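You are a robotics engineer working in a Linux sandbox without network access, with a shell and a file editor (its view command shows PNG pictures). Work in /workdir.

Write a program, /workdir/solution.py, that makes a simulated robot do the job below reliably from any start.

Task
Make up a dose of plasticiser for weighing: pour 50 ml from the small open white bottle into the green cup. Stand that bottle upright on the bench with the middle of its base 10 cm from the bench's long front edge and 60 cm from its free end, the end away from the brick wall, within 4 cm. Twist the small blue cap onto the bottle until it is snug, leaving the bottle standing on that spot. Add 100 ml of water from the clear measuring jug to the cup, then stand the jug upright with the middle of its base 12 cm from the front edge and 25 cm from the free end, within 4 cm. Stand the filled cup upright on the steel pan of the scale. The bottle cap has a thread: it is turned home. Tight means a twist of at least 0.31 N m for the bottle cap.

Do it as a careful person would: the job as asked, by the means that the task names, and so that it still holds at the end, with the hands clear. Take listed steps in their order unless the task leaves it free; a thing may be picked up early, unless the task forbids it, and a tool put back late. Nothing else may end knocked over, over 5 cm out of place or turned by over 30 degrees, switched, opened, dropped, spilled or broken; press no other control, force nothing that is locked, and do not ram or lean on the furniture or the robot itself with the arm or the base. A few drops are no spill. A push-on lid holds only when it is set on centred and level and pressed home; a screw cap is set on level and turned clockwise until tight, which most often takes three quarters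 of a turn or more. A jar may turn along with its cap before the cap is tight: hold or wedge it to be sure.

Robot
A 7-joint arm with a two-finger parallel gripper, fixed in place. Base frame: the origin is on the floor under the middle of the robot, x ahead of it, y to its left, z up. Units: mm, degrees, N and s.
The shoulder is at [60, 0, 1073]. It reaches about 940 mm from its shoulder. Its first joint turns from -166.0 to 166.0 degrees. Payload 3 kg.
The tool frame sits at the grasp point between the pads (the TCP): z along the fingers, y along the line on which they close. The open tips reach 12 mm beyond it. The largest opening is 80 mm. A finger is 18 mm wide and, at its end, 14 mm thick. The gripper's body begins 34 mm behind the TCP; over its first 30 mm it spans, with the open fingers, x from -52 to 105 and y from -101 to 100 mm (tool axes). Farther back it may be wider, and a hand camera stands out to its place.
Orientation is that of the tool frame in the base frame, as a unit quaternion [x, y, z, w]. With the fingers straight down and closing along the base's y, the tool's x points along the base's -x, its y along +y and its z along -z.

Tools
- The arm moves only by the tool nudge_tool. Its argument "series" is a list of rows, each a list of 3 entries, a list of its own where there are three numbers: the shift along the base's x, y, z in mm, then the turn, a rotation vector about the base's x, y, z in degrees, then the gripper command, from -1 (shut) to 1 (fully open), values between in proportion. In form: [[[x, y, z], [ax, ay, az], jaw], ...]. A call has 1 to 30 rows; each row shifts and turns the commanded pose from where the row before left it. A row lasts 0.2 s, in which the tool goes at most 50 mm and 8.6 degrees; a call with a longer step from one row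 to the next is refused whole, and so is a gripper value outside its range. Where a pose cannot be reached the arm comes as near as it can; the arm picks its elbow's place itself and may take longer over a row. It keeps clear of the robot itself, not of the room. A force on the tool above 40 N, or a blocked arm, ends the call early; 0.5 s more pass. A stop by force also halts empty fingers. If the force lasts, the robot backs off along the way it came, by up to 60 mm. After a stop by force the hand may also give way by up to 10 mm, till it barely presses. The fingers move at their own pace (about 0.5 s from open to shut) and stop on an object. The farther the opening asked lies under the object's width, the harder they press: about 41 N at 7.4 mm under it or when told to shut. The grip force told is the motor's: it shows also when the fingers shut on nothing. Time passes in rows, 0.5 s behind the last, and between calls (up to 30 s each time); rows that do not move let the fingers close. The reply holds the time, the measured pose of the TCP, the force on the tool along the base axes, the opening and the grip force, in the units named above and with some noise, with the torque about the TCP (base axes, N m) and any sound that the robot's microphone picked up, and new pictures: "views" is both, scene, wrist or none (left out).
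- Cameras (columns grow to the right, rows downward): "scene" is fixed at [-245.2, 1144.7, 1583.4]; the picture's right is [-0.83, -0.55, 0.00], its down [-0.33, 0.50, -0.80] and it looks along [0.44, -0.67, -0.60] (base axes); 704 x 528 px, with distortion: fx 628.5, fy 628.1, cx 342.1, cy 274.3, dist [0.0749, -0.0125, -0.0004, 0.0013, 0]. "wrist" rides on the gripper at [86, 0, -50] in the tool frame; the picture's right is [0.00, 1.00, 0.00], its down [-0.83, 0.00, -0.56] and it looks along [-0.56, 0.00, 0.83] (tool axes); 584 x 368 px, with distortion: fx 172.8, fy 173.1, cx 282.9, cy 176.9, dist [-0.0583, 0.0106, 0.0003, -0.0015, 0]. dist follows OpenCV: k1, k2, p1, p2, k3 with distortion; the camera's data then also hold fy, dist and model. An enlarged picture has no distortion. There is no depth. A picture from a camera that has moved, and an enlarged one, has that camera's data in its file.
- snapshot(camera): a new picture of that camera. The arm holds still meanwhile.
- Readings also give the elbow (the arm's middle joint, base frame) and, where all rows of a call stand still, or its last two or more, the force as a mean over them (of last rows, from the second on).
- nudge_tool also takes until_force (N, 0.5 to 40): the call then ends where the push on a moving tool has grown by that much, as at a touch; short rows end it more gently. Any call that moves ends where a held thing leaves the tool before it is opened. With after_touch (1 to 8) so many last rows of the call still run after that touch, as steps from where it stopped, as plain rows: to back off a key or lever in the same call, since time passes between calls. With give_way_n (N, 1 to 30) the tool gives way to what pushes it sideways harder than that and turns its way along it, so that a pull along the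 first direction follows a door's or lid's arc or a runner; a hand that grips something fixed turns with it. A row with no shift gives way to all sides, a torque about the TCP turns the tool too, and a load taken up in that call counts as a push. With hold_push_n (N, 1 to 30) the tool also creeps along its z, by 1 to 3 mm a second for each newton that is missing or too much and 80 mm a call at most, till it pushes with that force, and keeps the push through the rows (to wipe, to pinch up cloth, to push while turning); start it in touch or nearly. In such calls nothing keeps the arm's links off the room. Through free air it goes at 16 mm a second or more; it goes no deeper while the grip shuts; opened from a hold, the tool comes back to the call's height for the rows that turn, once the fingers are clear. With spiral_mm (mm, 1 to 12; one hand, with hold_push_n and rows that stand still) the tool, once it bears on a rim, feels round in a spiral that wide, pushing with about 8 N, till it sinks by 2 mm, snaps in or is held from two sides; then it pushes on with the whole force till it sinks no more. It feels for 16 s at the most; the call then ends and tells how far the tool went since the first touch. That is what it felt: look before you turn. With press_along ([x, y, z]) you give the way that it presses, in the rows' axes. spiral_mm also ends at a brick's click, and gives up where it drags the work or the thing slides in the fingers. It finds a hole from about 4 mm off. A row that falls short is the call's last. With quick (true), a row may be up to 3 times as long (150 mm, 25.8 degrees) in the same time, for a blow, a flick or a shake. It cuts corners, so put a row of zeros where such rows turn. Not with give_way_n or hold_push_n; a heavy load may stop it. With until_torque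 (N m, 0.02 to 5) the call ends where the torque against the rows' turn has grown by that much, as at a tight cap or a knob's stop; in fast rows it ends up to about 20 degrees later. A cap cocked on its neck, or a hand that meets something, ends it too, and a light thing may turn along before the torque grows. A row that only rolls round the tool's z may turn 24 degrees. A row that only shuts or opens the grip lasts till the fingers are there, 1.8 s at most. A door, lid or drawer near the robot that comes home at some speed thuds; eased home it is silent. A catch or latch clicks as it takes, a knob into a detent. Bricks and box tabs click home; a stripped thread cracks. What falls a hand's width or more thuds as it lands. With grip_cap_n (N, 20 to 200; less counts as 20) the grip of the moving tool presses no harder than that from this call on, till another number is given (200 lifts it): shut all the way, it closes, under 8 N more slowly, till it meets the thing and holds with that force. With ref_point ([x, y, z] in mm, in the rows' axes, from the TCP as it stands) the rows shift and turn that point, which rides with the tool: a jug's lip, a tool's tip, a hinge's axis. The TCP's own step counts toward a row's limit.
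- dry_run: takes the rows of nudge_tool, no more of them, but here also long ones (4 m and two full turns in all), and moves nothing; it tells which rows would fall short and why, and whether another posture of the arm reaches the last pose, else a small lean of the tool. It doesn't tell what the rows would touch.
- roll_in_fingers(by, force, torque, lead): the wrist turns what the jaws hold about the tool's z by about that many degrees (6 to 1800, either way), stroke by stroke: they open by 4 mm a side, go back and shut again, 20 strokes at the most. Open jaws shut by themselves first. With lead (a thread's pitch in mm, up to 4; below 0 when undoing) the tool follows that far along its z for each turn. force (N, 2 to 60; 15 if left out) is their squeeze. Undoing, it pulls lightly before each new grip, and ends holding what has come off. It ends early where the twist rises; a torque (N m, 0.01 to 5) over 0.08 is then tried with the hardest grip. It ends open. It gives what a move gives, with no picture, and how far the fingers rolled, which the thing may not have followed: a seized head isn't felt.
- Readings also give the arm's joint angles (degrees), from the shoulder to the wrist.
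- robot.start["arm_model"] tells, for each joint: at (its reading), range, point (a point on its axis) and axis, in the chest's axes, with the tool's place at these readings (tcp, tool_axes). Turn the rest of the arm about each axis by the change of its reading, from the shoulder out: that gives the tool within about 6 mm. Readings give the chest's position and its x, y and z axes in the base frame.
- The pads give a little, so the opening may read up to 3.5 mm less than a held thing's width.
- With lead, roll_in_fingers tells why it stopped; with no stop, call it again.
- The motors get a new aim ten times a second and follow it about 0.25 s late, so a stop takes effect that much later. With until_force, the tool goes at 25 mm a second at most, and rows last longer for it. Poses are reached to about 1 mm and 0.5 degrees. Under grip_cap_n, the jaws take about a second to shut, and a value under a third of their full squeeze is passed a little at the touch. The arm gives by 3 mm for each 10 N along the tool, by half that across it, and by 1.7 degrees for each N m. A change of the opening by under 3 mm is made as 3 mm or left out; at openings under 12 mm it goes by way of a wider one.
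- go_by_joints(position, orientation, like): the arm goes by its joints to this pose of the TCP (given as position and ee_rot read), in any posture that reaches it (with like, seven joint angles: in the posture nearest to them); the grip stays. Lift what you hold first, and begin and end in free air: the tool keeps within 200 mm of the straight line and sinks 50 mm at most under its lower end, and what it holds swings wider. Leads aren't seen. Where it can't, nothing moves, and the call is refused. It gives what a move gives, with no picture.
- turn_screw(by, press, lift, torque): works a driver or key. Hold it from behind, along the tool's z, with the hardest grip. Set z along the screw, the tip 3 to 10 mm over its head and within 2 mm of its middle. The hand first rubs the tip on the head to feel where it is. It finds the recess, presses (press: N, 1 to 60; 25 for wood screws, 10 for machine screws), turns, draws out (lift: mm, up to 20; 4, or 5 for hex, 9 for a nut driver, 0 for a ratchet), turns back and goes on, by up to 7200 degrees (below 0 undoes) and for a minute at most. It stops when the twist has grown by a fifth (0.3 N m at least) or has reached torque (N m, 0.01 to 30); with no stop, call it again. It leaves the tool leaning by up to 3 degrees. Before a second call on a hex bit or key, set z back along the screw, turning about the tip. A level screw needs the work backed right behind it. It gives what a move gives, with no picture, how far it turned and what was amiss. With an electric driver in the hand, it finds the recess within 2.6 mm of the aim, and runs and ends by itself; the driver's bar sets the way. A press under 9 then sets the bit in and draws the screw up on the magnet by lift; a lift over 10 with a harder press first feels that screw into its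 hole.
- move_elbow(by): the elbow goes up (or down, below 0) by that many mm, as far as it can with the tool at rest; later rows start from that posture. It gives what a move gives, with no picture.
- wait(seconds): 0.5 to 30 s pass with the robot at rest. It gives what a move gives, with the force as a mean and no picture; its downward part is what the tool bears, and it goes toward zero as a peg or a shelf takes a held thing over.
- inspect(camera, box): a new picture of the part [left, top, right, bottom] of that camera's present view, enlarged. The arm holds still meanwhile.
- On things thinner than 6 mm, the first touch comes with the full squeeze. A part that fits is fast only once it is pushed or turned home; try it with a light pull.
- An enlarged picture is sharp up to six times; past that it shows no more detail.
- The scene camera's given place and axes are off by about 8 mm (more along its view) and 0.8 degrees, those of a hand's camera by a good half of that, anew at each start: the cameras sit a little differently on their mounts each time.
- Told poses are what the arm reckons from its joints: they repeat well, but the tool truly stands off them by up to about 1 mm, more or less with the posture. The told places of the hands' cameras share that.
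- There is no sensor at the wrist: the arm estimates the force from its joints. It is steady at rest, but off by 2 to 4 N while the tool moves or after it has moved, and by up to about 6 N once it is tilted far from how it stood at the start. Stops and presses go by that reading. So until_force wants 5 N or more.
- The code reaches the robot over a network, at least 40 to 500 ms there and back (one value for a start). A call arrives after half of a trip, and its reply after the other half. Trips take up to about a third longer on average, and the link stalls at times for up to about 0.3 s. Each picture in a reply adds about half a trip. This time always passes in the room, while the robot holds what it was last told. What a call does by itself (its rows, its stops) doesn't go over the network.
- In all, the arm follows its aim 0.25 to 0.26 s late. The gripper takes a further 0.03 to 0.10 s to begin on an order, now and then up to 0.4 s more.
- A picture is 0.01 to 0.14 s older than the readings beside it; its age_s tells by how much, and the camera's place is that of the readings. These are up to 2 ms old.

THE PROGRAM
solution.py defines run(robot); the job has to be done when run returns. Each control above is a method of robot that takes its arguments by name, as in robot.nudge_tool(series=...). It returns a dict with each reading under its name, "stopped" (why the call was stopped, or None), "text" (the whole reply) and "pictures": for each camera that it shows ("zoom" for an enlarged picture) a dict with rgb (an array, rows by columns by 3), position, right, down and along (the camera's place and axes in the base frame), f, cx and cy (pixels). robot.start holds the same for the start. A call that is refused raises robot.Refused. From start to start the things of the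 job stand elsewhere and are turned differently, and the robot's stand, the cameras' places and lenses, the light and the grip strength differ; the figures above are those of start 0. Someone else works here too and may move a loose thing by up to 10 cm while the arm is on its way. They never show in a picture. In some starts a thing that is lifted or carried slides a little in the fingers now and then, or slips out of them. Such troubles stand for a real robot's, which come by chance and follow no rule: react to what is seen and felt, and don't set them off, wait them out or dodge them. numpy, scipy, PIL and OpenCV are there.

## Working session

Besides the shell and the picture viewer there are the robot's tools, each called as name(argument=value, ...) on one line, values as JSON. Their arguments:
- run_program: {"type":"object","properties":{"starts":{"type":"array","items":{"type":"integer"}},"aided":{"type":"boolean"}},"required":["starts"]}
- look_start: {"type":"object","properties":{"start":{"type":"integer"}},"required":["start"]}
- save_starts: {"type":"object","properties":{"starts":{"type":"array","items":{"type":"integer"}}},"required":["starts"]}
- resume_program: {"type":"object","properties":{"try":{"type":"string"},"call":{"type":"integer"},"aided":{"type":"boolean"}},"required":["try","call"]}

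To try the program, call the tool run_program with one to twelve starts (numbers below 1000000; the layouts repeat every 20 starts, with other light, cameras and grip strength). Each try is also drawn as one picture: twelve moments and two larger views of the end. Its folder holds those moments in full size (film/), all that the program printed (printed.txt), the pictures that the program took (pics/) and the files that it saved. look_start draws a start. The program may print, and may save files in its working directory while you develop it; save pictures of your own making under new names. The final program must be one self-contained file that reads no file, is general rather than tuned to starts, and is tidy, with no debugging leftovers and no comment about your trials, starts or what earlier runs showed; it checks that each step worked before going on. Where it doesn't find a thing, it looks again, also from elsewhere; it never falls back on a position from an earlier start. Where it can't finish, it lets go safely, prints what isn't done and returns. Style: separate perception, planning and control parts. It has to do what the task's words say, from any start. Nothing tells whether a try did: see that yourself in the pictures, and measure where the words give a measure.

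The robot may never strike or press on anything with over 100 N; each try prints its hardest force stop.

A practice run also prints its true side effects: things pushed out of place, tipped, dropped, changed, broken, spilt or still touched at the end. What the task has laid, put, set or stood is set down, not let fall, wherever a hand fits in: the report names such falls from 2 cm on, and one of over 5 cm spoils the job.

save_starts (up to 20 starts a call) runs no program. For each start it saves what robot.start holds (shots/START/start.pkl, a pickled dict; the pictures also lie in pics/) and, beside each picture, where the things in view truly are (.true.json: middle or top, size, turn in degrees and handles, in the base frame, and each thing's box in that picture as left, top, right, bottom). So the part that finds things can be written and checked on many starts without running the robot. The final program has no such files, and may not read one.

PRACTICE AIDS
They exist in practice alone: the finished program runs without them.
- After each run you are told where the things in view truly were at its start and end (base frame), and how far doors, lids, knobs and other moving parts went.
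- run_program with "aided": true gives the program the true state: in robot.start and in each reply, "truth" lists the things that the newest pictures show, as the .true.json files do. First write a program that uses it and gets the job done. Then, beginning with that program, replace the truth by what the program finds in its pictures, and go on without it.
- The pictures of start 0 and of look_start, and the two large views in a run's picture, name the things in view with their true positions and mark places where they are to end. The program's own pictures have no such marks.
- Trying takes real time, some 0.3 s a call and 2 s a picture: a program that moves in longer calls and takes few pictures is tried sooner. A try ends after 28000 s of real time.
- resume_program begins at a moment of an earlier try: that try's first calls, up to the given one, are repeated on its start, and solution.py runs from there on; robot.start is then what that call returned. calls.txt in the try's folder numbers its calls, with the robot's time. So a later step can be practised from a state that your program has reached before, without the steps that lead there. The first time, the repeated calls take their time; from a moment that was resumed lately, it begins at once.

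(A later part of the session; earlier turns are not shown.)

```bash
cd /workdir && cat src/10_model.py src/20_view.py
```

```text
"""Dose plasticiser and water into the green cup, cap the bottle and stand the cup on the scale.

The file has five parts: the known shapes, perception, planning, control, and the job itself.
Lengths are in mm, angles in degrees (joint angles in radians), volumes in ml.
"""
import collections
import copy
import itertools

import cv2
import numpy as np
from scipy.ndimage import map_coordinates
from scipy.optimize import least_squares
from scipy.spatial.transform import Rotation

# ======================================================================================
# The task and the shapes of its things
# ======================================================================================

PLASTICISER_DOSE = 50.0
WATER_DOSE = 100.0
SPOTS = {"bottle": (600.0, 100.0), "jug": (250.0, 120.0)}       # from the bench's free end, from its front edge
SPOT_TOLERANCE = 40.0
TIGHT = 0.31                        # N m

BENCH_Z = 850.0
PAN_Z = 955.0
PAN_SIZE = (316.0, 230.0)
SCALE_FRONT = (196.0, 36.0)         # the housing's front edge: ahead of the pan's middle, over the bench

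# Outlines of the round things as (radius, height) from the foot up.
OUTLINE = {
    "bottle": np.array([[35.0, 0.0], [35.0, 115.0], [16.0, 145.0], [16.0, 165.0]]),
    "cup": np.array([[39.0, 0.0], [51.85, 85.0]]),
    "jug": np.array([[50.0, 0.0], [60.0, 145.0]]),
    "cap": np.array([[18.4, 0.0], [18.4, 16.0]]),
}
HEIGHT = {name: outline[-1, 1] for name, outline in OUTLINE.items()}
INNER = {"bottle": np.array([[33.5, 3.0], [33.5, 114.0], [14.2, 145.0], [14.2, 165.0]]),
         "jug": np.array([[47.5, 4.0], [57.5, 145.0]])}
CAP_HOME = 152.0                    # the height of the cap's lower edge when it is screwed down
THREAD_LEAD = 4.5
JUG_SPOUT = 70.5                    # the spout's tip from the jug's axis
JUG_HANDLE = (89.0, 102.5, 10.0)    # inner and outer face from the axis, half width
JUG_HANDLE_Z = (27.0, 138.0)

UP = np.array([0.0, 0.0, 1.0])


class Trouble(Exception):
    """A step did not work out."""


def heading(angle):
    """Level unit vector(s) at this angle from the base's x."""
    angle = np.radians(angle)
    return np.stack([np.cos(angle), np.sin(angle), np.zeros_like(angle)], -1)


def bearing(vector):
    return float(np.degrees(np.arctan2(vector[1], vector[0])))


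def wrap(angle):
    return (angle + 180.0) % 360.0 - 180.0


def pose(position=(0.0, 0.0, 0.0), turn=(0.0, 0.0, 0.0)):
    """4 x 4 pose from a position and a rotation vector."""
    result = np.eye(4)
    result[:3, :3] = Rotation.from_rotvec(turn, degrees=True).as_matrix()
    result[:3, 3] = position
    return result


def aimed_pose(position, z, x):
    """Pose with its z along one direction and its x as near to another as can be."""
    z = np.asarray(z, float) / np.linalg.norm(z)
    x = np.asarray(x, float) - z * (z @ x)
    x /= np.linalg.norm(x)
    result = pose(position)
    result[:3, :3] = np.column_stack([x, np.cross(z, x), z])
    return result


def stance(keys):
    """Pose(s) of a vessel from (x, y, z, yaw, tilt): its foot, where it pours to, how far it leans."""
    keys = np.asarray(keys, float)
    yaw, tilt = np.radians(keys[..., 3]), np.radians(keys[..., 4])
    cy, sy, ct, st = np.cos(yaw), np.sin(yaw), np.cos(tilt), np.sin(tilt)
    result = np.zeros(keys.shape[:-1] + (4, 4))
    result[..., :3, 0] = np.stack([cy * ct, sy * ct, -st], -1)
    result[..., :3, 1] = np.stack([-sy, cy, 0 * cy], -1)
    result[..., :3, 2] = np.stack([cy * st, sy * st, ct], -1)
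    result[..., :3, 3] = keys[..., :3]
    result[..., 3, 3] = 1.0
    return result


def key_of(frame, yaw):
    """The stance nearest to a pose, its yaw taken near a given one."""
    yaw = yaw + wrap(bearing(frame[:3, 1]) - 90.0 - yaw)
    return np.r_[frame[:3, 3], yaw, np.degrees(np.arctan2(frame[:3, 2] @ heading(yaw), frame[2, 2]))]


def carried(frame, points):
    """Points given in a frame, expressed in that frame's parent."""
    return np.asarray(points, float) @ frame[:3, :3].T + frame[:3, 3]


def turn_between(start, end):
    """Rotation vector(s) in the base's axes that lead from one pose to the other."""
    relative = end[..., :3, :3] @ np.swapaxes(start[..., :3, :3], -1, -2)
    return Rotation.from_matrix(relative.reshape(-1, 3, 3)).as_rotvec(degrees=True).reshape(relative.shape[:-1])


def blend(start, end, shares):
    """Poses on the straight way between two poses."""
    shares = np.asarray(shares, float)[:, None]
    result = np.tile(np.eye(4), (len(shares), 1, 1))
    result[:, :3, 3] = start[..., :3, 3] + shares * (end[..., :3, 3] - start[..., :3, 3])
    result[:, :3, :3] = (Rotation.from_rotvec(shares * turn_between(start, end), degrees=True).as_matrix()
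                         @ start[..., :3, :3])
    return result


def circle(radius, count, start=0.0, end=360.0):
    return radius * heading(np.linspace(start, end, count, endpoint=False))


class Bench:
    """The bench's own axes: u from the free end along the front edge, v from that edge inward."""

    def __init__(self, corner, yaw):
        self.yaw = yaw
        self.frame = pose([corner[0], corner[1], BENCH_Z], [0.0, 0.0, yaw])

    def point(self, u, v, height=0.0):
        return carried(self.frame, [u, v, height])

    def local(self, points):
        return (np.asarray(points) - self.frame[:3, 3]) @ self.frame[:3, :3]


class Scene:
    """What is known of the workplace: the bench, the pan's middle, and each thing's foot and yaw."""

    def __init__(self, bench=None):
        self.bench = bench
        self.pan = None
        self.foot = {}
        self.yaw = {}
        self.capped = False


# ======================================================================================
# Perception
# ======================================================================================

OFF_PICTURE = -100.0
FINGER_DISTANCE = 85.0              # from the hand's camera: nearer things are not hidden by the hand


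def camera_pose(picture):
    return aimed_pose(picture["position"], picture["along"], np.array(picture["right"], float))


class View:
    """A picture with its camera. The pictures of the hand's camera share one mount."""

    def __init__(self, picture, mount=None, gap=0.0):
        self.told = camera_pose(picture)
        self.mount = mount
        self.lens = np.array([[picture["f"], 0.0, picture["cx"]],
                              [0.0, picture.get("fy", picture["f"]), picture["cy"]], [0.0, 0.0, 1.0]])
        self.dist = np.array(picture.get("dist", np.zeros(5)), float)
        self.levels = np.log(cv2.GaussianBlur(picture["rgb"].astype(np.float32), (0, 0), 0.7) + 8.0)
        self.flows = {}
        levels = self.levels.copy()
        self.hidden = np.zeros(levels.shape[:2], bool) if mount is None else self.hand_mask(levels.shape, gap)
        levels[self.hidden] = np.nan
        red, green, blue = np.moveaxis(levels, 2, 0)
        self.channels = {"light": (red + green + blue) / 3.0, "pale": blue, "tan": red - blue,
                         "white": 2.0 * blue - red,
                         "green": np.minimum(green - red, 2.0 * (green - blue) + 0.3),
                         "blue": np.minimum(blue - red, 2.0 * (blue - green) + 0.1)}

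    @property
    def frame(self):
        return self.told if self.mount is None else self.told @ self.mount.correction

    @property
    def tool(self):
        """The tool's pose that goes with a picture of the hand's camera."""
        return self.told @ np.linalg.inv(self.mount.in_tool)

    @property
    def eye(self):
        return self.frame[:3, 3]

    @property
    def doubt(self):
        """How far off, in mm, an edge may show as long as the camera's mount is not known."""
        return 0.0 if self.mount is not None and self.mount.links else 3.5

    def grain(self, point):
        """How many mm a pixel spans at a point."""
        return float(np.linalg.norm(point - self.eye)) / self.lens[0, 0]

    def hand_mask(self, shape, gap):
        """The pixels that the fingers and the palm may cover."""
        columns, rows = np.meshgrid(np.arange(0, shape[1], 4) + 1.5, np.arange(0, shape[0], 4) + 1.5)
        camera = self.mount.in_tool
        rays = self.bearings(np.dstack([columns, rows])) @ camera[:3, :3].T
        hit = np.zeros(rows.shape, bool)
        for side in (-1.0, 1.0):
            for low, high in (((-14, gap / 2 - 5, -18), (15, gap / 2 + 22, 17)),
                              ((-16, gap / 2 - 3, -50), (18, gap / 2 + 32, -12)),
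                              ((-35, 0, -110), (37, 110, -35))):
                spans = (np.array([low, high]) * [1.0, side, 1.0] - camera[:3, 3])[:, None, None] / (rays + 1e-9)
                hit |= np.maximum(spans.min(0).max(-1), 0.0) < spans.max(0).min(-1)
        return np.kron(hit, np.ones((4, 4), bool))[:shape[0], :shape[1]]

    def without(self, mask):
        """This view with some pixels blanked out."""
        view = copy.copy(self)
        view.hidden = self.hidden | (mask > 0)
        view.channels = {key: np.where(view.hidden, np.nan, channel) for key, channel in self.channels.items()}
        return view

    def without_green(self):
        return self.without(cv2.dilate((self.channels["green"] > 0.22).astype(np.uint8), np.ones((7, 7), np.uint8)))

    def without_thing(self, name, frame):
        """This view but for where a thing in this pose shows."""
        mask = np.zeros(self.hidden.shape, np.uint8)
        rings = [self.project(carried(frame, circle(radius + 2.0, 36) + height * UP)) for radius, height in OUTLINE[name]]
        for pair in zip(rings, rings[1:]):
            pixels = np.vstack(pair)
            pixels = pixels[(pixels != OFF_PICTURE).any(1)]
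            if len(pixels) > 2:
                cv2.fillConvexPoly(mask, cv2.convexHull(pixels.round().astype(np.int32)), 1)
        return self.without(mask)

    def bearings(self, pixels):
        """Rays through pixels in the camera's own axes."""
        flat = cv2.undistortPoints(np.reshape(pixels, (-1, 1, 2)).astype(float), self.lens, self.dist)
        return np.column_stack([flat[:, 0], np.ones(len(flat))]).reshape(np.shape(pixels)[:-1] + (3,))

    def project(self, points):
        local = (points - self.eye) @ self.frame[:3, :3]
        depth = np.maximum(local[..., 2], 1e-3)
        x, y = local[..., 0] / depth, local[..., 1] / depth
        r2 = np.minimum(x * x + y * y, 6.0)
        k1, k2, p1, p2, k3 = self.dist
        gain = 1.0 + r2 * (k1 + r2 * (k2 + r2 * k3))
        x, y = (x * gain + 2 * p1 * x * y + p2 * (r2 + 2 * x * x), y * gain + p1 * (r2 + 2 * y * y) + 2 * p2 * x * y)
        pixels = np.stack([x, y], -1) * np.diag(self.lens)[:2] + self.lens[:2, 2]
        return np.where((r2 < 6.0)[..., None] & (local[..., 2:] > 1.0), pixels, OFF_PICTURE)

    def sample(self, channel, points):
        """A channel's values where these points show; NaN where they don't."""
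        pixels = self.project(points)
        return map_coordinates(self.channels[channel], [pixels[..., 1], pixels[..., 0]], order=1, cval=np.nan)

    def flow(self, scale):
        """The way of the brightness changes round each pixel, as cosine and sine of twice its angle."""
        if scale not in self.flows:
            levels = cv2.GaussianBlur(self.levels, (0, 0), 0.57)
            across, down = cv2.Sobel(levels, -1, 1, 0, scale=0.125), cv2.Sobel(levels, -1, 0, 1, scale=0.125)
            xx, yy, xy = (across * across).mean(2), (down * down).mean(2), (across * down).mean(2)
            self.flows[scale] = [cv2.GaussianBlur(part / (xx + yy + 0.012 ** 2), (0, 0), scale)
                                 for part in (xx - yy, 2.0 * xy)]
        return self.flows[scale]

    def alignment(self, points, tangents, scale):
        """From -1 to 1, how well the picture's lines run along these tangents; NaN where they don't show."""
        pixels = self.project(points)
        run = self.project(points + tangents) - pixels
        angle, places = 2.0 * np.arctan2(run[..., 1], run[..., 0]), [pixels[..., 1], pixels[..., 0]]
        cosine, sine = (map_coordinates(part, places, order=1, cval=np.nan) for part in self.flow(scale))
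        hidden = map_coordinates(self.hidden, places, order=0) & (np.linalg.norm(points - self.eye, axis=-1) > FINGER_DISTANCE)
        return np.where(hidden, np.nan, -cosine * np.cos(angle) - sine * np.sin(angle))


def grid(frame, xs, ys):
    """Points of a frame's level plane, rows along y and columns along x."""
    x, y = np.meshgrid(xs, ys)
    return carried(frame, np.dstack([x, y, np.zeros_like(x)]))


def smoothed(chart, sigma):
    """Gaussian mean of a chart that has gaps."""
    known = np.isfinite(chart)
    total, weight = (cv2.GaussianBlur(layer.astype(np.float32), (0, 0), sigma)
                     for layer in (np.where(known, chart, 0.0), known))
    return np.where(known, total / np.maximum(weight, 1e-6), np.nan)


class Mount:
    """How the hand's camera sits off its told place, learnt from the marks on the bench top."""

    PATCH, REACH, GRAIN = 12, 11, 1.5       # half a patch and how far it is sought, in cells; mm a cell

    def __init__(self, in_tool):
        self.in_tool = in_tool
        self.error = np.zeros(6)
        self.correction = np.eye(4)
        self.views = []
        self.links = []

    def chart(self, view, bench):
        points = grid(bench.frame, np.arange(0.0, 1100.0, self.GRAIN), np.arange(0.0, 300.0, self.GRAIN))
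        chart = view.sample("pale", points)
        drop = view.eye - points
        chart[np.linalg.norm(drop, axis=2) ** 2 / drop[..., 2] / view.lens[0, 0] > 3.2] = np.nan
        return points, (smoothed(chart, 0.8) - smoothed(chart, 5.0)).astype(np.float32)

    def matches(self, first, second):
        """Cells of one chart and where the other shows the same marks."""
        half, wide = self.PATCH, self.PATCH + self.REACH
        usable = [cv2.erode(np.isfinite(chart).astype(np.uint8), np.ones((2 * size + 1,) * 2, np.uint8), borderValue=0)
                  for chart, size in ((first, half), (second, wide))]
        pairs = []
        for row, column in np.argwhere((usable[0] & usable[1])[::half, ::half]) * half:
            fit = cv2.matchTemplate(second[row - wide:row + wide + 1, column - wide:column + wide + 1],
                                    first[row - half:row + half + 1, column - half:column + half + 1],
                                    cv2.TM_CCOEFF_NORMED)
            i, j = np.unravel_index(np.argmax(fit), fit.shape)
            if fit[i, j] < 0.75 or not (0 < i < 2 * self.REACH and 0 < j < 2 * self.REACH):
                continue
            top = fit[i - 1:i + 2, j - 1:j + 2]
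            mixed = (top[0, 0] + top[2, 2] - top[0, 2] - top[2, 0]) / 4.0
            bend = np.array([[top[0, 1] + top[2, 1] - 2 * top[1, 1], mixed], [mixed, top[1, 0] + top[1, 2] - 2 * top[1, 1]]])
            if np.linalg.eigvalsh(bend).max() < -0.04:
                fine = -np.linalg.solve(bend, [(top[2, 1] - top[0, 1]) / 2.0, (top[1, 2] - top[1, 0]) / 2.0])
                pairs.append([[row, column], [row + i - self.REACH + fine[0], column + j - self.REACH + fine[1]]])
        return np.reshape(pairs, (-1, 2, 2))

    def learn(self, views, bench):
        """Match these views with the earlier ones and with each other, then fit the mount anew."""
        charts = [self.chart(view, bench)[1] for view in self.views]
        for view in views:
            chart = self.chart(view, bench)[1]
            for other, other_chart in zip(self.views, charts):
                cells = self.matches(other_chart, chart) if np.abs(other.told - view.told).max() > 0.05 else []
                if len(cells) >= 4:
                    points = carried(bench.frame, np.dstack([cells[..., ::-1] * self.GRAIN, 0.0 * cells[..., 0]]))
                    self.links.append([(each.told, each.bearings(each.project(points[:, k])))
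                                       for k, each in enumerate((other, view))])
            self.views.append(view)
            charts.append(chart)
        for loss, scale in (("soft_l1", 1.0), ("cauchy", 0.4)):
            self.error = least_squares(self.misfit, self.error, loss=loss, f_scale=scale).x
        self.correction = pose(self.error[:3], self.error[3:])

    def misfit(self, error):
        """How far the two sightings of each mark lie apart on the bench, and a pull toward no error."""
        parts = [error / [8.0, 8.0, 8.0, 1.0, 1.0, 1.0] * 0.3]
        for link in self.links:
            places = []
            for told, bearings in link:
                frame = told @ pose(error[:3], error[3:])
                rays = bearings @ frame[:3, :3].T
                places.append(frame[:2, 3] + rays[:, :2] * (BENCH_Z - frame[2, 3]) / rays[:, 2:])
            parts.append((places[0] - places[1]).ravel())
        return np.concatenate(parts)
```

```bash
cd /workdir && cat src/40_control.py src/60_job.py; cat dev/build.py dev/tail_log.py dev/tail_survey.py; cat /tmp/ce.py
```

```text
# ======================================================================================
# Control
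# ======================================================================================

OPEN = 80.0
SHUT = 0.0
GIVE_TO_TWIST = 1.7                 # degrees for each N m


class Arm:
    """Moves the tool along paths and keeps track of the commanded pose."""

    def __init__(self, robot):
        self.robot = robot
        self.reading = robot.start
        self.aim = self.tool
        self.opening = robot.start["finger_gap"] if robot.start["gripper_force"] < 5.0 else SHUT

    @property
    def tool(self):
        return pose(self.reading["position"], Rotation.from_quat(self.reading["ee_rot"]).as_rotvec(degrees=True))

    @property
    def joints(self):
        return np.radians(self.reading["joint angles"])

    @property
    def gap(self):
        return self.reading["finger_gap"]

    @property
    def push(self):
        """How hard the tool presses down."""
        return self.reading["force"][2]

    @property
    def torque(self):
        """The twist on the tool about the vertical: the mean of the arm's estimate and of what its give shows."""
        return (self.reading["wrist_torque"][2] + turn_between(self.aim, self.tool)[2] / GIVE_TO_TWIST) / 2.0

    def call(self, control, **arguments):
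        try:
            self.reading = getattr(self.robot, control)(**arguments)
        except self.robot.Refused as refusal:
            raise Trouble(f"a move was refused ({refusal})") from refusal

    def send(self, poses, **options):
        """One row for each pose. Gives why the call ended early, or None."""
        jaw = float(np.clip(self.opening / 40.0 - 1.0, -1.0, 1.0))
        before = np.concatenate([self.aim[None], poses[:-1]])
        shifts, turns = poses[:, :3, 3] - before[:, :3, 3], turn_between(before, poses)
        rows = [[shift.round(3).tolist(), turn.round(3).tolist(), jaw] for shift, turn in zip(shifts, turns)]
        self.call("nudge_tool", series=rows, **options)
        cut = self.reading["stopped"] or ("out of reach" if "out of reach" in self.reading["text"] else None)
        self.aim = self.tool if cut else poses[-1].copy()
        return cut

    def glide(self, path, speed=150.0, turn_speed=30.0):
        """Follow a path with a soft start and stop."""
        path = np.concatenate([self.aim[None], np.reshape(path, (-1, 4, 4))])
        spans = np.maximum(np.linalg.norm(np.diff(path[:, :3, 3], axis=0), axis=1) / speed,
                           np.linalg.norm(turn_between(path[:-1], path[1:]), axis=1) / turn_speed)
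        clock = np.concatenate([[0.0], np.cumsum(spans + 1e-6)])
        calls = int(np.ceil(clock[-1] / 5.4))
        count = int(np.ceil(clock[-1] / calls / 0.2)) + (2 if clock[-1] > 0.3 else 0)
        weights = np.minimum(1.0, np.minimum(np.arange(1, count + 1), np.arange(count, 0, -1)) / 3.0)
        for call in range(calls):
            times = (call + np.cumsum(weights) / weights.sum()) * clock[-1] / calls
            place = np.interp(times, clock, np.arange(len(path)))
            piece = np.minimum(place.astype(int), len(path) - 2)
            cut = self.send(blend(path[piece], path[piece + 1], place - piece))
            if cut:
                raise Trouble(f"a move was cut short ({cut})")

    def shift(self, offset, speed=100.0):
        self.glide(pose(offset) @ self.aim, speed)

    def press(self, offset, force=6.0, step=2.0):
        """Creep along an offset until the tool meets something; tells whether it did."""
        count = int(np.clip(np.ceil(np.linalg.norm(offset) / step), 1, 30))
        path = blend(self.aim, pose(offset) @ self.aim, np.arange(1, count + 1) / count)
        return self.send(path, until_force=force) is not None

    def bear_down(self, force, slack=2.0):
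        """Press down with this force, giving way to the side; tells whether the tool does with its hold kept."""
        gap = self.gap
        for _ in range(10):
            if abs(force - self.push) < slack:
                return True
            aside = np.r_[self.reading["force"][:2], 0.0]
            step = 0.15 * aside * (np.linalg.norm(aside) > 2.5) - np.clip(0.37 * (force - self.push), -12.0, 7.0) * UP
            if self.send(np.stack([pose(step) @ self.aim] * 5)) or self.gap < gap - 1.5:
                break
        return False

    def twist(self, angle, drop=0.0, step=8.0):
        """Turn the tool clockwise about the vertical while it sinks. Gives why that ended early, or None."""
        count = int(np.ceil(abs(angle) / step))
        centre = self.aim[:3, 3]
        return self.send(np.array([pose(centre - share * drop * UP, -share * angle * UP) @ pose(-centre) @ self.aim
                                   for share in np.arange(1, count + 1) / count]))

    def grip(self, opening):
        self.opening = opening
        self.send(np.stack([self.aim] * 2))

    def swing(self, way):
        """Go by the joints through these postures, in hops short enough to stay on the planned way."""
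        for end in way:
            hops = int(np.ceil(np.abs(end - self.joints).max() / np.radians(70.0) + 1e-6))
            for joints in np.linspace(self.joints, end, hops + 1)[1:]:
                self.hop(joints)

    def hop(self, joints):
        """Go to a posture by the joints or, if that is refused, lead the tool along the same way."""
        path = chain(np.linspace(self.joints, joints, 13)[1:])[:, 7]
        try:
            self.call("go_by_joints", position=path[-1, :3, 3].tolist(), like=np.degrees(joints).tolist(),
                      orientation=Rotation.from_matrix(path[-1, :3, :3]).as_quat().tolist())
        except Trouble:
            self.glide(path)
            return
        self.aim = self.tool
        if self.reading["stopped"]:
            raise Trouble(f"a move was cut short ({self.reading['stopped']})")

    def rest(self, seconds):
        self.call("wait", seconds=float(seconds))


# ======================================================================================
# The job
# ======================================================================================

class Job:
    """The steps of the task. Each can be begun again after a mishap and goes on from where it was."""

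    TRIES = 5
    NEW_GRIPS = 30
    LEAST_ROOM = 14.0

    def __init__(self, robot):
        self.arm, self.scene = Arm(robot), Scene()
        self.planner = Planner(self.scene)
        self.observer = Observer(self.arm, self.planner)
        self.handler = Handler(self.arm, self.observer, self.planner)
        self.capper = Capper(self.handler)
        self.dosers = {"bottle": Doser(self.handler, "bottle", PLASTICISER_DOSE), "jug": Doser(self.handler, "jug", WATER_DOSE)}

    def steps(self):
        return [("find the bench and the things", self.observer.survey),
                ("pour the plasticiser", lambda: self.dose("bottle")),
                ("stand the bottle on its spot", lambda: self.stand("bottle")),
                ("cap the bottle", self.cap),
                ("add the water", lambda: self.dose("jug")),
                ("stand the jug on its spot", lambda: self.stand("jug")),
                ("stand the cup on the scale", self.weigh),
                ("check that all is in place", self.check)]

    def attempt(self, step):
        """Do a step, and after a mishap free the hand and begin it again. Gives what the step reports."""
        failures, slips = 0, 0
        while True:
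            try:
                return step()
            except Trouble as trouble:
                print(f"Mishap: {trouble}.")
                self.free_hand()
                slips += isinstance(trouble, Loose)
                failures += not isinstance(trouble, Loose)
                if failures == self.TRIES or slips == self.NEW_GRIPS:
                    raise

    def free_hand(self):
        try:
            self.handler.let_go()
        except Trouble as trouble:
            print(f"Mishap while letting go: {trouble}.")

    def goal_of(self, name):
        """Where a vessel is to stand; the cup is moved away first if it is in the way."""
        spot = self.scene.bench.point(*SPOTS[name])
        if free_spot(self.planner, name, spot)[1] < self.LEAST_ROOM and self.scene.foot["cup"][2] < PAN_Z:
            if self.handler.grip is not None:
                self.handler.let_go()
            plan = self.handler.pick("cup", lambda: cup_plans(self.planner, [clear_place(self.planner)]))
            self.handler.put_down(plan.goal)
        goal, room = free_spot(self.planner, name, spot)
        if room < 5.0:
            raise Trouble(f"the {name}'s spot is not free")
        return goal

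    def take_vessel(self, name):
        """Have a vessel in the hand; gives where it is to stand."""
        goal = self.goal_of(name)
        if self.handler.grip is None:
            self.handler.pick(name, lambda: vessel_plans(self.planner, name, goal))
        return goal

    def dose(self, name):
        self.dosers[name].pour(self.take_vessel(name))
        return f"{self.dosers[name].poured:.0f} ml"

    def miss(self, name):
        """Look how far a vessel stands from its spot."""
        return np.linalg.norm(self.observer.locate(name) - self.scene.bench.point(*SPOTS[name]))

    def stand(self, name):
        for _ in range(3):
            if self.handler.grip is None and (miss := self.miss(name)) < SPOT_TOLERANCE - 10.0:
                return f"{miss:.0f} mm off"
            self.handler.put_down(self.take_vessel(name))
        raise Trouble(f"the {name} does not stay on its spot")

    def cap(self):
        if self.capper.begun:
            self.stand("bottle")
        self.capper.begun = True
        self.capper.close()
        return f"{self.capper.twist:.2f} N m, " + self.stand("bottle")

    def weigh(self):
        scene = self.scene
        goals = [scene.pan - nearer * heading(scene.bench.yaw + 90.0) for nearer in (0.0, 20.0, 40.0, 55.0)]
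        for _ in range(3):
            if scene.foot["cup"][2] == PAN_Z:
                offset = np.abs(scene.bench.local(self.observer.locate("cup")) - scene.bench.local(scene.pan))[:2]
                if (offset + OUTLINE["cup"][0, 0] < np.array(PAN_SIZE) / 2.0).all():
                    return f"{np.linalg.norm(offset):.0f} mm from the pan's middle"
            self.handler.put_down(self.handler.pick("cup", lambda: cup_plans(self.planner, goals)).goal)
        raise Trouble("the cup does not stay on the pan")

    def check(self):
        return ", ".join(f"{name} {self.stand(name)}" for name in SPOTS)


def run(robot):
    job = Job(robot)
    steps = job.steps()
    for index, (title, step) in enumerate(steps):
        try:
            report = job.attempt(step)
        except Trouble:
            print("Not done: " + "; ".join(title for title, _ in steps[index:]) + ".")
            return
        print(f"Done: {title}" + (f" ({report})." if report else "."))
import glob,sys
src=''.join(open(f).read() for f in sorted(glob.glob('/workdir/src/*.py')))
for tail in sys.argv[1:]: src+='\n\n'+open(f'/workdir/dev/{tail}.py').read()
open('/workdir/solution.py','w').write(src); compile(src,'solution.py','exec'); print(len(src.split('\n')),'lines')
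import pickle, traceback
np.set_printoptions(precision=2,suppress=True,linewidth=200)
class Log:
    def __init__(s,robot):
        s._r=robot; s.start=robot.start; s.Refused=robot.Refused; s.log=[('start',{},s._strip(robot.start))]; s.notes=[]
    def _strip(s,r):
        d={k:v for k,v in r.items() if k!='pictures'}
        d['cams']={c:{k:v for k,v in p.items() if k!='rgb'} for c,p in r.get('pictures',{}).items()}
        return d
    def __getattr__(s,n):
        f=getattr(s._r,n)
        def g(**k):
            r=f(**k); s.log.append((n,k,s._strip(r)))
            if r.get('heard'): note('HEARD',r['heard'])
            if r.get('stopped') and 'until_force' not in k: note('STOP',r['stopped'][:90],r.get('force'))
            return r
        return g
_S={}
def note(*a): _S['f'].write(f"{len(_S['r'].log)-1} "+' '.join(str(x) for x in a)+'\n'); _S['f'].flush()
def _wrap(owner,name,after):
    f=owner[name] if isinstance(owner,dict) else getattr(owner,name)
    def g(*a,**k):
        r=f(*a,**k); after(r,*a,**k); return r
    if isinstance(owner,dict): owner[name]=g
    else: setattr(owner,name,g)
_G=globals()
_wrap(_G,'fit_held',lambda r,v,n,h,l=None: note('held',n,r[0].round(1),round(r[1],2),round(r[2],2)))
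_wrap(_G,'fit_thing',lambda r,v,n,f,yaw=None,reach=6.: note(' fit',n,(r[0]-f)[:2].round(1),round(r[1],1),round(r[2],2)) if v.lens[0,0]>180 and _S['j'].scene.pan is not None else None)
_wrap(_G,'fit_mouth',lambda r,v,f: note('mouth',r[0][:2],(r[0]-f)[:2],round(r[1],2)))
_wrap(_G,'read_level',lambda r,v,c: note('level',r and round(r,2),r and round(cup_volume(r),1)))
_wrap(Handler,'watch_hold',lambda r,h: note('SLID') if r else None)
_wrap(Handler,'go_to_hover',lambda r,h,p: note('plan',r and (r.grip.name,round(r.merit,2),np.linalg.inv(r.grip.held)[:3,3].round(),r.yaw)))
_wrap(Handler,'close_on',lambda r,h,g,k: (note('close',g.name,r,h.arm.gap,h.arm.reading['gripper_force']),_S.setdefault('held',[]).append((len(_S['r'].log),g.name,g.held))))
_wrap(Doser,'dip',lambda r,d,*a: note('dip',d.name,round(d.tilt,2),round(d.reached,2),d.short))
_wrap(Capper,'turn',lambda r,c,*x,**k: note('twist',x[0],r and round(r,2),c.arm.reading['position'],c.arm.reading['force'],c.arm.reading['wrist_torque'][2],c.arm.reading['joint angles'][6],c.arm.gap))
_wrap(Capper,'seat',lambda r,c,m: note('seated',c.arm.tool[2,3],c.handler.key[:2]-m[:2]))
_wrap(Job,'attempt',lambda r,j,s: note('STEP',r,'t',j.arm.reading['t']))
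_wrap(Job,'__init__',lambda r,j,robot: _S.update(j=j))
_run=run
def run(robot):
    robot=Log(robot); _S.update(r=robot,f=open('notes.txt','w'))
    try: _G.get('dev_run',_run)(robot)
    except Exception: print(traceback.format_exc()[-900:])
    finally:
        pickle.dump(robot.log,open('log.pkl','wb')); j=_S['j']; np.save('mount.npy',j.observer.mount.error)
        pickle.dump(dict(held=_S.get('held'),foot=j.scene.foot,yaw=j.scene.yaw,pan=j.scene.pan,bench=j.scene.bench and (j.scene.bench.frame,j.scene.bench.yaw)),open('state.pkl','wb'))

_wrap(_G,'find_corner',lambda r,v,b,f,l: print('corner',r[0].frame[:2,3].round(),round(r[1],2),'eye',r[0].local(v.eye).round()))
def dev_run(robot):
    job=Job(robot); job.attempt(job.observer.survey); s=job.scene
    print(s.bench.frame[:2,3].round(),round(s.bench.yaw,1))
import sys,os; sys.path.insert(0,'/workdir/dev')
from rd import *
rows=[]
for d in sorted(glob.glob('/workdir/runs/0[23]*_start*')):
    if not os.path.exists(d+'/log.pkl'): continue
    try: V,L,m=load(d)
    except Exception as e: continue
    s=int(d.split('start')[1]); B=true_scene(s).bench
    if L[0][2]['t']>0: continue
    for i in sorted(V):
        if L[i][0]=='snapshot' and i<=24:
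            try: v=V[i].get()
            except Exception: continue
            e=B.local(v.eye)
            if v.frame[2,2]>-0.95 or e[0]<-100 or e[0]>620: continue
            b,r=find_corner(v,B,e[0]-150,e[0]+120)
            on=support(v,[front_edge(e[0]-130,e[0])],B.frame[None],7.0)[0]
            on2=max(support(v,[front_edge(e[0]-130,e[0])],np.array([B.frame@pose([0,k,0]) for k in (-8,-4,0,4,8)]),7.0))
            rows.append((e[0],d[-11:],B.local(b.frame[:3,3])[0],r,on,on2))
rows.sort()
for lo,hi in ((-100,150),(150,300),(300,620)):
    R=[r for r in rows if lo<=r[0]<hi]; print(lo,hi,len(R))
    for r in (R if hi==150 else sorted(R,key=lambda r:-r[3])[:5]+sorted(R,key=lambda r:r[5])[:5]): print('  eye %.0f %s end %.0f rating %.2f on %.2f %.2f'%r)
```

```bash
cd /workdir && cat src/50_hands.py
```

```text
class Loose(Trouble):
    """A thing has slid in the fingers, or out of them, and is to be gripped anew."""


def exceeds(slide, limits):
    return np.linalg.norm(slide[:3]) >= limits[0] or abs(slide[3]) >= limits[1]


class Handler:
    """Takes things up and puts them down, checking by eye and by touch."""

    SLIDE = {"bottle": (2.5, 1.2), "jug": (4.0, 2.5), "cap": (2.5, 4.0)}     # the least shift and turn that count
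    LOOSE = {"bottle": (9.0, 8.0), "jug": (7.0, 9.0), "cap": (6.5, 4.0)}     # those that call for a new grip
    LEAST_SUPPORT = {"bottle": 0.42, "jug": 0.3, "cap": 0.45}

    def __init__(self, arm, observer, planner):
        self.arm, self.observer, self.planner, self.scene = arm, observer, planner, planner.scene
        self.grip = None        # how the hand holds something, if it does
        self.key = None         # that thing's stance
        self.origin = None      # where it stood
        self.taken = None       # its pose in the tool when it was gripped
        self.looks = None       # that pose as the camera saw it
        self.slide = None       # how it has slid since
        self.hold_seen = True   # whether the last look showed that
        self.unseen = 0         # how many holds in a row were given up because it did not

    @property
    def held(self):
        """The held thing's name and its present pose."""
        return self.grip.name, self.arm.tool @ self.grip.held

    def go_to_hover(self, plans):
        """Open the fingers and go to the start of the best of these plans. Gives that plan, or None."""
        plans = [plan for plan in plans if plan.hover is not None]
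        choice = plans and self.planner.best_way(self.arm.joints, np.array([plan.hover for plan in plans]),
                                                 np.array([plan.merit for plan in plans]), self.arm.gap)
        if not choice:
            return None
        self.arm.grip(plans[choice[0]].grip.opening)
        self.arm.swing(choice[1])
        return plans[choice[0]]

    def pick(self, name, planning):
        """Find a thing, take it up in the best way that planning offers and give that plan."""
        for _ in range(4):
            self.observer.locate(name)
            self.observer.check_others(name)
            plan = self.go_to_hover(planning())
            if plan is not None and self.take(plan.grip, plan.yaw):
                return plan
        raise Trouble(f"the {name} could not be taken up")

    def take(self, grip, yaw):
        """From the hover go in, grip and lift a little; back out if the thing has moved or isn't held."""
        arm, scene, name = self.arm, self.scene, grip.name
        planned, passed = scene.foot[name], []
        for offset in grip.way_in:
            passed.append(grip.tool_at(upright_key(scene.foot[name], yaw), offset))
            arm.glide(passed[-1], 120.0)
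            seen = self.observer.confirm(name, scene.foot[name], yaw, strictness=0.75)
            turned = name == "jug" and abs(wrap(scene.yaw[name] - yaw)) > 8.0
            if not seen or turned or np.linalg.norm(scene.foot[name] - planned) > 9.0:
                break
        else:
            key = upright_key(scene.foot[name], yaw)
            arm.glide(grip.tool_at(key, grip.way_in[-1]))
            if not arm.press(grip.tool_at(key)[:3, 3] - arm.aim[:3, 3], 9.0, 4.0):
                if self.close_on(grip, key):
                    return True
            arm.grip(grip.opening)
        arm.glide(np.array(passed[::-1]), 120.0)
        return False

    def pinch(self, grip):
        self.arm.grip(SHUT)
        return grip.gap[0] <= self.arm.gap <= grip.gap[1]

    def close_on(self, grip, key):
        """Shut the fingers, note how the thing looks in them and try the hold with a small lift.

        The cap is pinched twice, a quarter turn apart, which brings it onto the tool's axis.
        """
        if not self.pinch(grip):
            return False
        if grip.name in self.SLIDE:
            self.looks = slid(fit_held(self.view_hold(grip), grip.name, grip.held)[0], grip.held)[0]
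        if grip.name == "cap":
            first, key = key, key + [0.0, 0.0, 0.0, 90.0, 0.0]
            self.arm.grip(self.arm.gap + 5.0)
            self.arm.grip(grip.opening)
            self.arm.glide(np.array([grip.tool_at(each, 25.0 * UP) for each in (first, key)]), 80.0, 40.0)
            self.arm.glide(grip.tool_at(key), 30.0)
            if not self.pinch(grip):
                return False
        self.grip, self.key, self.origin = copy.copy(grip), key, key[:3]
        self.taken, self.slide, self.hold_seen = grip.held, np.zeros(4), True
        del self.scene.foot[grip.name]
        self.lift(12.0, 30.0)
        return True

    def lift(self, height, speed=50.0):
        self.carry([np.r_[self.key[:2], max(self.key[2], self.origin[2] + height), self.key[3:]]], speed)

    def carry(self, keys, speed=120.0, turn_speed=28.0):
        """Take the held thing through key stances."""
        keys = np.array([self.key] + list(keys))
        try:
            self.arm.glide(key_path(keys[None], self.grip.held, 20.0, 4.0)[0], speed, turn_speed)
            self.key = keys[-1]
        except Trouble:
            self.key = key_of(self.held[1], self.key[3])
            raise
        finally:
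            self.check_hold()

    def check_hold(self):
        if self.arm.gap < self.grip.gap[0] or "left the tool" in (self.arm.reading["stopped"] or ""):
            name, self.grip = self.grip.name, None
            self.scene.foot[name] = np.r_[self.key[:2], BENCH_Z]
            raise Loose(f"the {name} slipped out of the fingers")

    def view_hold(self, grip):
        foot = (self.arm.tool @ grip.held)[:3, 3]
        return self.observer.close_up_of("cap", foot, 10.0) if grip.name == "cap" else self.observer.wide()

    def watch_hold(self):
        """Look how the thing sits in the fingers and allow for any slide. Tells whether it has slid."""
        name = self.grip.name
        if name not in self.SLIDE:
            return False
        slide, rating, gain = fit_held(self.view_hold(self.grip), name, self.looks, self.slide)
        self.hold_seen = rating > self.LEAST_SUPPORT[name]
        if rating < 0.75 * self.LEAST_SUPPORT[name] or gain < 0.06 or not exceeds(slide - self.slide, self.SLIDE[name]):
            return False
        self.slide, self.grip.held = slide, slid(slide, self.taken)[0]
        return True

    def demand_firm_hold(self):
        """Ask for a new grip if the thing has slid far, or is out of sight where a new grip may bring it back."""
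        name = self.grip.name
        self.unseen = 0 if self.hold_seen else self.unseen + 1
        if exceeds(self.slide, self.LOOSE[name]) or 0 < self.unseen <= 3:
            raise Loose(f"the {name} no longer sits as it was gripped")

    def put_down(self, goal):
        """Carry the held thing to a goal, set it down and draw the hand back."""
        name = self.grip.name
        height = {"cup": CUP_CARRY_HEIGHT, "cap": CAP_CARRY_HEIGHT}.get(name, CARRY_HEIGHT)
        if abs(self.key[4]) < 5.0:
            self.lift(height - (self.origin[2] - BENCH_Z))
        merits, paths = placings(self.planner, self.grip, self.arm.joints[None], self.key[None], goal, height)
        if merits[0] < 0.0:
            raise Trouble(f"there is no free way for the {name}")
        self.carry(paths[0, 1:4])
        self.watch_hold()
        self.carry(paths[0, 4:], 80.0)
        self.set_down(goal[2])

    def set_down(self, level):
        """Lower the held thing until it stands, let go and draw the hand back."""
        arm, grip = self.arm, self.grip
        self.watch_hold()
        self.carry([np.r_[self.key[:2], level + 25.0, self.key[3], 0.0]], 50.0)
        for _ in range(3):
            touched = arm.press(-45.0 * UP, 8.0, 1.5)
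            self.check_hold()
            if touched and self.held[1][2, 3] < level + 4.0:
                break
        if not touched:
            raise Trouble(f"the {grip.name} found nothing to stand on")
        self.scene.foot[grip.name], self.scene.yaw[grip.name] = np.r_[self.held[1][:2, 3], level], self.key[3]
        self.grip = None
        arm.grip(grip.opening)
        turned = stance(upright_key(np.zeros(3), self.key[3]))
        arm.glide(np.array([pose(carried(turned, offset)) @ arm.aim for offset in grip.way_in[::-1]]), 100.0)

    def let_go(self):
        """After a mishap: stand whatever is still in the fingers on the bench and take the hand clear."""
        arm = self.arm
        try:
            if self.grip is not None:
                self.observer.check_others(held=self.held)
                self.put_down(free_spot(self.planner, self.grip.name, np.r_[self.origin[:2], BENCH_Z], 60.0)[0])
                return
        except Trouble:
            if self.grip is not None:
                self.carry([np.r_[self.key[:4], 0.0]])
                self.scene.foot[self.grip.name], self.grip = np.r_[self.key[:2], BENCH_Z], None
        arm.aim = arm.tool
        if arm.opening == SHUT and arm.gap > 0.6 and arm.reading["gripper_force"] > 5.0:
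            for _ in range(5):
                if arm.press(-75.0 * UP, 8.0, 2.5):
                    break
        if arm.opening == SHUT:
            arm.grip(OPEN if arm.gap > 8.0 or arm.tool[2, 2] > -0.7 else 30.0)
        self.draw_back()

    def draw_back(self):
        """Leave along the fingers and rise, unless there is more room straight up."""
        arm = self.arm
        back, rise = -70.0 * arm.tool[:3, 2], max(BENCH_Z + 260.0 - arm.tool[2, 3], 10.0) * UP
        ways = np.array([[pose(offset) @ arm.aim for offset in np.r_[np.linspace(0.0 * first, first, 4), np.linspace(first, last, 6)]]
                         for first, last in ((back, back * [1.0, 1.0, 0.0] + np.maximum(rise, back * UP)), (0.3 * rise, rise))])
        near = tuple(name for name, foot in self.scene.foot.items() if np.linalg.norm((foot - arm.tool[:3, 3])[:2]) < 70.0)
        safety = self.planner.follow(np.array([arm.joints] * 2), ways, arm.gap, touching=near + ("bench",))[0]
        arm.glide(ways[int(safety[0] < min(safety[1], 0.2))], 80.0)


class Doser:
    """Pours a dose into the cup in dips and reads the level between them.

    While much is missing, the vessel runs dry at each tilt, so that its shape limits what can come out.
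    The rest is topped up in short dips.
    """

    FIRST_TILT = {"bottle": 75.0, "jug": 54.0}      # up to which even a well filled vessel keeps everything
    TILT_DOUBT = {"bottle": 1.4, "jug": 1.8}        # how well the tilt is known from one hold to another
    SHORT_SHARE = {"bottle": 0.6, "jug": 0.85}      # of what could flow out, that does so in a short dip
    LONG_DIP, SHORT_DIP = 7.0, 0.5                  # s
    TOP_UP = 20.0
    CLOSE_ENOUGH = (2.2, 3.5)                       # in a steady hold; after a slide

    def __init__(self, handler, name, amount):
        self.handler, self.name, self.amount = handler, name, amount
        self.arm, self.observer, self.scene = handler.arm, handler.observer, handler.scene
        self.tilt = self.FIRST_TILT[name]           # up to which the vessel keeps everything in its present hold
        self.sure_tilt = self.tilt                  # the same in any hold
        self.reached = None                         # the tilt of a dip that is yet to be gauged
        self.short = False                          # whether that was a short one
        self.dry_dips = 0
        self.before = None                          # what the cup held at first
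        self.poured = 0.0

    @property
    def missing(self):
        return self.amount - self.poured

    def pour(self, goal):
        """With the vessel in the hand, pour until the dose is in the cup."""
        handler = self.handler
        pouring, course = Pouring(handler.planner, handler.grip, goal), None
        self.tilt, self.reached = self.sure_tilt, None
        handler.lift(CARRY_HEIGHT)
        for _ in range(40):
            if course is None:
                course = self.go_to_gauge(pouring)
            has_slid = self.follow_hold(pouring.gauge_key(*course))
            if not self.gauge():
                course = None
            elif self.missing < self.CLOSE_ENOUGH[has_slid]:
                return
            elif self.tilt > pouring.high - 1.0:
                raise Trouble(f"the {self.name} has run empty after {self.poured:.0f} ml")
            else:
                handler.demand_firm_hold()
                self.dip(pouring, *course)
        raise Trouble(f"only {self.poured:.0f} ml have come out of the {self.name}")

    def follow_hold(self, key):
        """If the vessel has slid, bring it back to this stance and count only on what is sure of its tilts."""
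        handler = self.handler
        has_slid = handler.watch_hold()
        if not handler.hold_seen:
            self.reached = None
        if has_slid:
            sag = key[4] - key_of(handler.held[1], key[3])[4]
            self.tilt, self.reached = self.sure_tilt, self.reached and self.reached - max(sag, 0.0)
            handler.carry([key], 50.0, 10.0)
        return has_slid

    def go_to_gauge(self, pouring):
        """Choose the heading to pour in and go where the camera looks into the cup: (yaw, side)."""
        merit, _, yaw, side = pouring.headings(self.arm.joints[None], self.handler.key[None])
        if merit < 0.0:
            raise Trouble(f"there is no room to pour from the {self.name}")
        self.handler.carry(pouring.to_gauge(self.handler.key, yaw, side)[1:])
        return yaw, side

    def gauge(self):
        """Read how much has been poured. If the cup has been moved, find it again instead and say no."""
        handler, cup = self.handler, self.scene.foot["cup"]
        view = self.observer.confirm("cup", cup, reach=12.0, held=handler.held)
        if view is None:
            if not self.observer.spot("cup", held=handler.held):
                aside = handler.key + np.r_[90.0 * heading(bearing(handler.key[:3] - cup)) + 40.0 * UP, 0.0, 0.0]
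                if handler.grip.rate(handler.planner, self.arm.joints, [[handler.key, aside]])[0][0] > 0.0:
                    handler.carry([aside])
                if not self.observer.spot("cup", held=handler.held):
                    raise Trouble("the cup is no longer in view")
            return False
        level = read_level(view, self.scene.foot["cup"])
        if level is None or cup_volume(level) < (self.before or 0.0) + self.poured - 18.0:
            raise Trouble("the level in the cup is not to be seen")
        self.note(cup_volume(level))
        return True

    def note(self, volume):
        """Take in what the cup holds, which cannot fall much; a short dip has left some of what could flow."""
        if self.before is None:
            self.before = volume if volume > LEAST_READABLE else 0.0
        gain = max(volume - self.before - self.poured, -2.0)
        self.poured += gain
        if self.reached is not None:
            left = max(gain, 0.0) * (1.0 / self.SHORT_SHARE[self.name] - 1.0) * self.short
            self.tilt = max(next_tilt(self.name, self.reached, -left), self.tilt if gain < 1.5 else self.sure_tilt)
            self.sure_tilt = max(self.sure_tilt, self.tilt - self.TILT_DOUBT[self.name])
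            self.dry_dips = min(self.dry_dips + 1, 3) if self.short and gain < 1.5 else 0
            self.reached = None

    def dip(self, pouring, yaw, side):
        """Tilt the vessel over the cup by as much as the missing amount allows, and come back."""
        handler, short = self.handler, self.missing <= self.TOP_UP
        amount = 0.8 * self.missing / self.SHORT_SHARE[self.name] + 2.5 * self.dry_dips if short else 0.88 * self.missing - 7.0
        tilt = next_tilt(self.name, self.tilt, amount)
        way = pouring.dip(yaw, side, max(self.tilt - 5.0, pouring.low))
        handler.carry(way[1:])
        handler.carry(pouring.tilting(yaw, handler.key[4], tilt - 0.8), turn_speed=4.0)
        lag = handler.key[4] - key_of(handler.held[1], yaw)[4]
        handler.carry([pour_key(self.name, pouring.cup, yaw, tilt + lag)], turn_speed=2.0)
        self.arm.rest(self.SHORT_DIP if short else self.LONG_DIP)
        self.reached, self.short = key_of(handler.held[1], yaw)[4], short
        handler.carry(pouring.tilting(yaw, handler.key[4], way[-1][4]) + way[::-1])


class Capper:
    """Sets the cap on the bottle, runs it down its thread and tightens it."""

    RUNNING_PUSH = 12.0
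    FIRM_PUSH = 37.0        # the bench's friction under this push is what holds the bottle against the twist
    TWIST_ERROR = 0.03      # how far the arm's reading of the twist may be off
    PECKS = sorted(itertools.product((0.0, 2.0, -2.0, 4.0, -4.0), (0.0, 1.8, -1.8), [0.0]), key=np.linalg.norm)

    def __init__(self, handler):
        self.handler = handler
        self.arm, self.observer, self.planner, self.scene = handler.arm, handler.observer, handler.planner, handler.scene
        self.grip = cap_grip()
        self.sank = []          # for each turn on the thread, whether the cap went down
        self.twist = 0.0
        self.begun = False

    @property
    def roll(self):
        return np.degrees(self.arm.joints[6])

    def set_on(self):
        """Fetch the cap and seat it level on the neck."""
        handler = self.handler
        handler.pick("cap", lambda: cap_plans(self.planner))
        handler.lift(CAP_CARRY_HEIGHT, 80.0)
        over = upright_key(self.scene.foot["bottle"], handler.key[3], CAP_CARRY_HEIGHT)
        if handler.grip.rate(self.planner, self.arm.joints, [[handler.key, over]])[0][0] < 0.0:
            raise Trouble("there is no free way for the cap")
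        handler.carry([over])
        self.seat(self.sight_mouth())
        self.scene.capped = True
        handler.grip = None

    def sight_mouth(self):
        """The middle of the mouth, seen from two sides so that the camera's own errors cancel."""
        handler, feet = self.handler, []
        for turn in (self.roll - STROKE[0] - 180.0, 180.0):
            handler.carry([handler.key + [0.0, 0.0, 0.0, turn, 0.0]], turn_speed=40.0)
            foot = self.scene.foot["bottle"]
            view = self.observer.close_up(foot + circle(MOUTH_RADIUS + 12.0, 12) + HEIGHT["bottle"] * UP)
            foot, rating = fit_mouth(view, foot)
            if rating < 0.4:
                raise Trouble("the bottle's mouth is not where it stood")
            feet.append(foot + (self.arm.tool - view.tool)[:3, 3] * [1.0, 1.0, 0.0])
        self.scene.foot["bottle"] = np.mean(feet, 0)
        return self.scene.foot["bottle"] + HEIGHT["bottle"] * UP

    def seat(self, mouth):
        """Lower the cap over the neck; where it meets the rim, try again close by, chiefly along the pads."""
        handler, yaw = self.handler, self.handler.key[3]
        handler.watch_hold()
        handler.demand_firm_hold()
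        for offset in carried(pose(turn=yaw * UP), self.PECKS):
            handler.carry([upright_key(mouth + offset, yaw, 4.0)], 40.0)
            handler.carry([upright_key(mouth + offset, yaw, -4.5)], 10.0)
            if self.arm.tool[2, 3] - self.arm.aim[2, 3] < 1.4:
                self.arm.bear_down(self.RUNNING_PUSH)
                if mouth[2] - 18.0 < handler.held[1][2, 3] < mouth[2] - 4.5:
                    return
                self.arm.bear_down(0.0)
            handler.carry([upright_key(mouth + offset, yaw, 4.0)], 30.0)
        handler.lift(CAP_CARRY_HEIGHT)
        raise Trouble("the cap does not go over the neck")

    def come_back(self):
        """Return to a cap that already sits on the bottle."""
        foot = self.observer.locate("bottle") + CAP_HOME * UP
        if self.handler.go_to_hover(plans_over_cap(self.planner, foot)) is None:
            raise Trouble("there is no free way to the cap")

    def release(self):
        """Take the push off, so that no finger drags the cap along, and open."""
        self.arm.shift(self.arm.tool[:3, 3] - self.arm.aim[:3, 3] + 2.5 * UP, 30.0)
        self.arm.grip(self.grip.opening)

    def regrip(self):
        """Let go, turn back to the start of a stroke and grip the cap anew, level and with the whole pads."""
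        arm = self.arm
        self.release()
        foot, yaw = self.scene.foot["bottle"] + CAP_HOME * UP, bearing(arm.aim[:3, 0])
        keys = [upright_key(foot, yaw + turn) for turn in (0.0, 0.0, self.roll - STROKE[0])]
        arm.glide(key_path([keys], self.grip.held)[0], 60.0, 40.0)
        if arm.press(-4.0 * UP, 9.0):
            raise Trouble("the fingers met the bottle")
        if not self.handler.pinch(self.grip) or arm.gap < 2.0 * OUTLINE["cap"][0, 0] - 0.9:
            raise Trouble("the fingers missed the cap's middle")

    def turn(self, angle, push, drop=0.0, step=8.0):
        """Turn the cap on under a push. Gives how far it sank, or None if that was cut short."""
        arm = self.arm
        if self.roll + angle > STROKE[1] + 10.0 or arm.tool[2, 3] < BENCH_Z + CAP_HOME + 3.0:
            self.regrip()
        steady = abs(arm.push - push) < 5.0 or arm.bear_down(push, 0.8 if push > 30.0 else 2.0)
        before = arm.tool[2, 3]
        if not steady or arm.twist(angle, drop, step):
            self.regrip()
            return None
        self.scene.foot["bottle"] = np.r_[arm.tool[:2, 3], BENCH_Z]
        return before - arm.tool[2, 3]

    def run_down(self):
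        """Turn the cap under a light push until it has gone down its thread and sinks no more."""
        drop = THREAD_LEAD * 70.0 / 360.0
        for _ in range(14):
            sunk = self.turn(70.0, self.RUNNING_PUSH, drop)
            if sunk is not None:
                self.sank.append(sunk > 0.45 * drop)
            if sum(self.sank) >= 2 and not any(self.sank[-2:]):
                return
        raise Trouble("the cap does not run down its thread")

    def mean_twist(self, push, count):
        """The twist as the cap is turned on in small steps under this push, eased where the arm stops at it."""
        twists, least = [], 0.9 * push
        for _ in range(2 * count):
            if self.turn(4.0, push, step=2.0) is None:
                push = max(push - 0.8, least)
            else:
                twists.append(self.arm.torque)
            if len(twists) == count:
                return np.mean(twists[3:])
        raise Trouble("the push on the cap does not stay steady")

    def tighten(self):
        """Press the bottle onto the bench and turn until it has been dragged round for a while."""
        self.regrip()
        idle = self.mean_twist(0.0, 14)
        for _ in range(3):
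            self.twist = max(self.twist, self.mean_twist(self.FIRM_PUSH, 18) - idle)
            if self.twist > TIGHT:
                return
        if self.twist < TIGHT - self.TWIST_ERROR:
            raise Trouble(f"the cap's twist came to only {self.twist:.2f} N m")

    def close(self):
        """Do what is left to do of the capping, and take the hand clear."""
        if self.scene.capped:
            self.come_back()
        else:
            self.set_on()
        try:
            self.regrip()
            self.run_down()
            self.tighten()
        finally:
            self.release()
            self.arm.shift(90.0 * UP)
```

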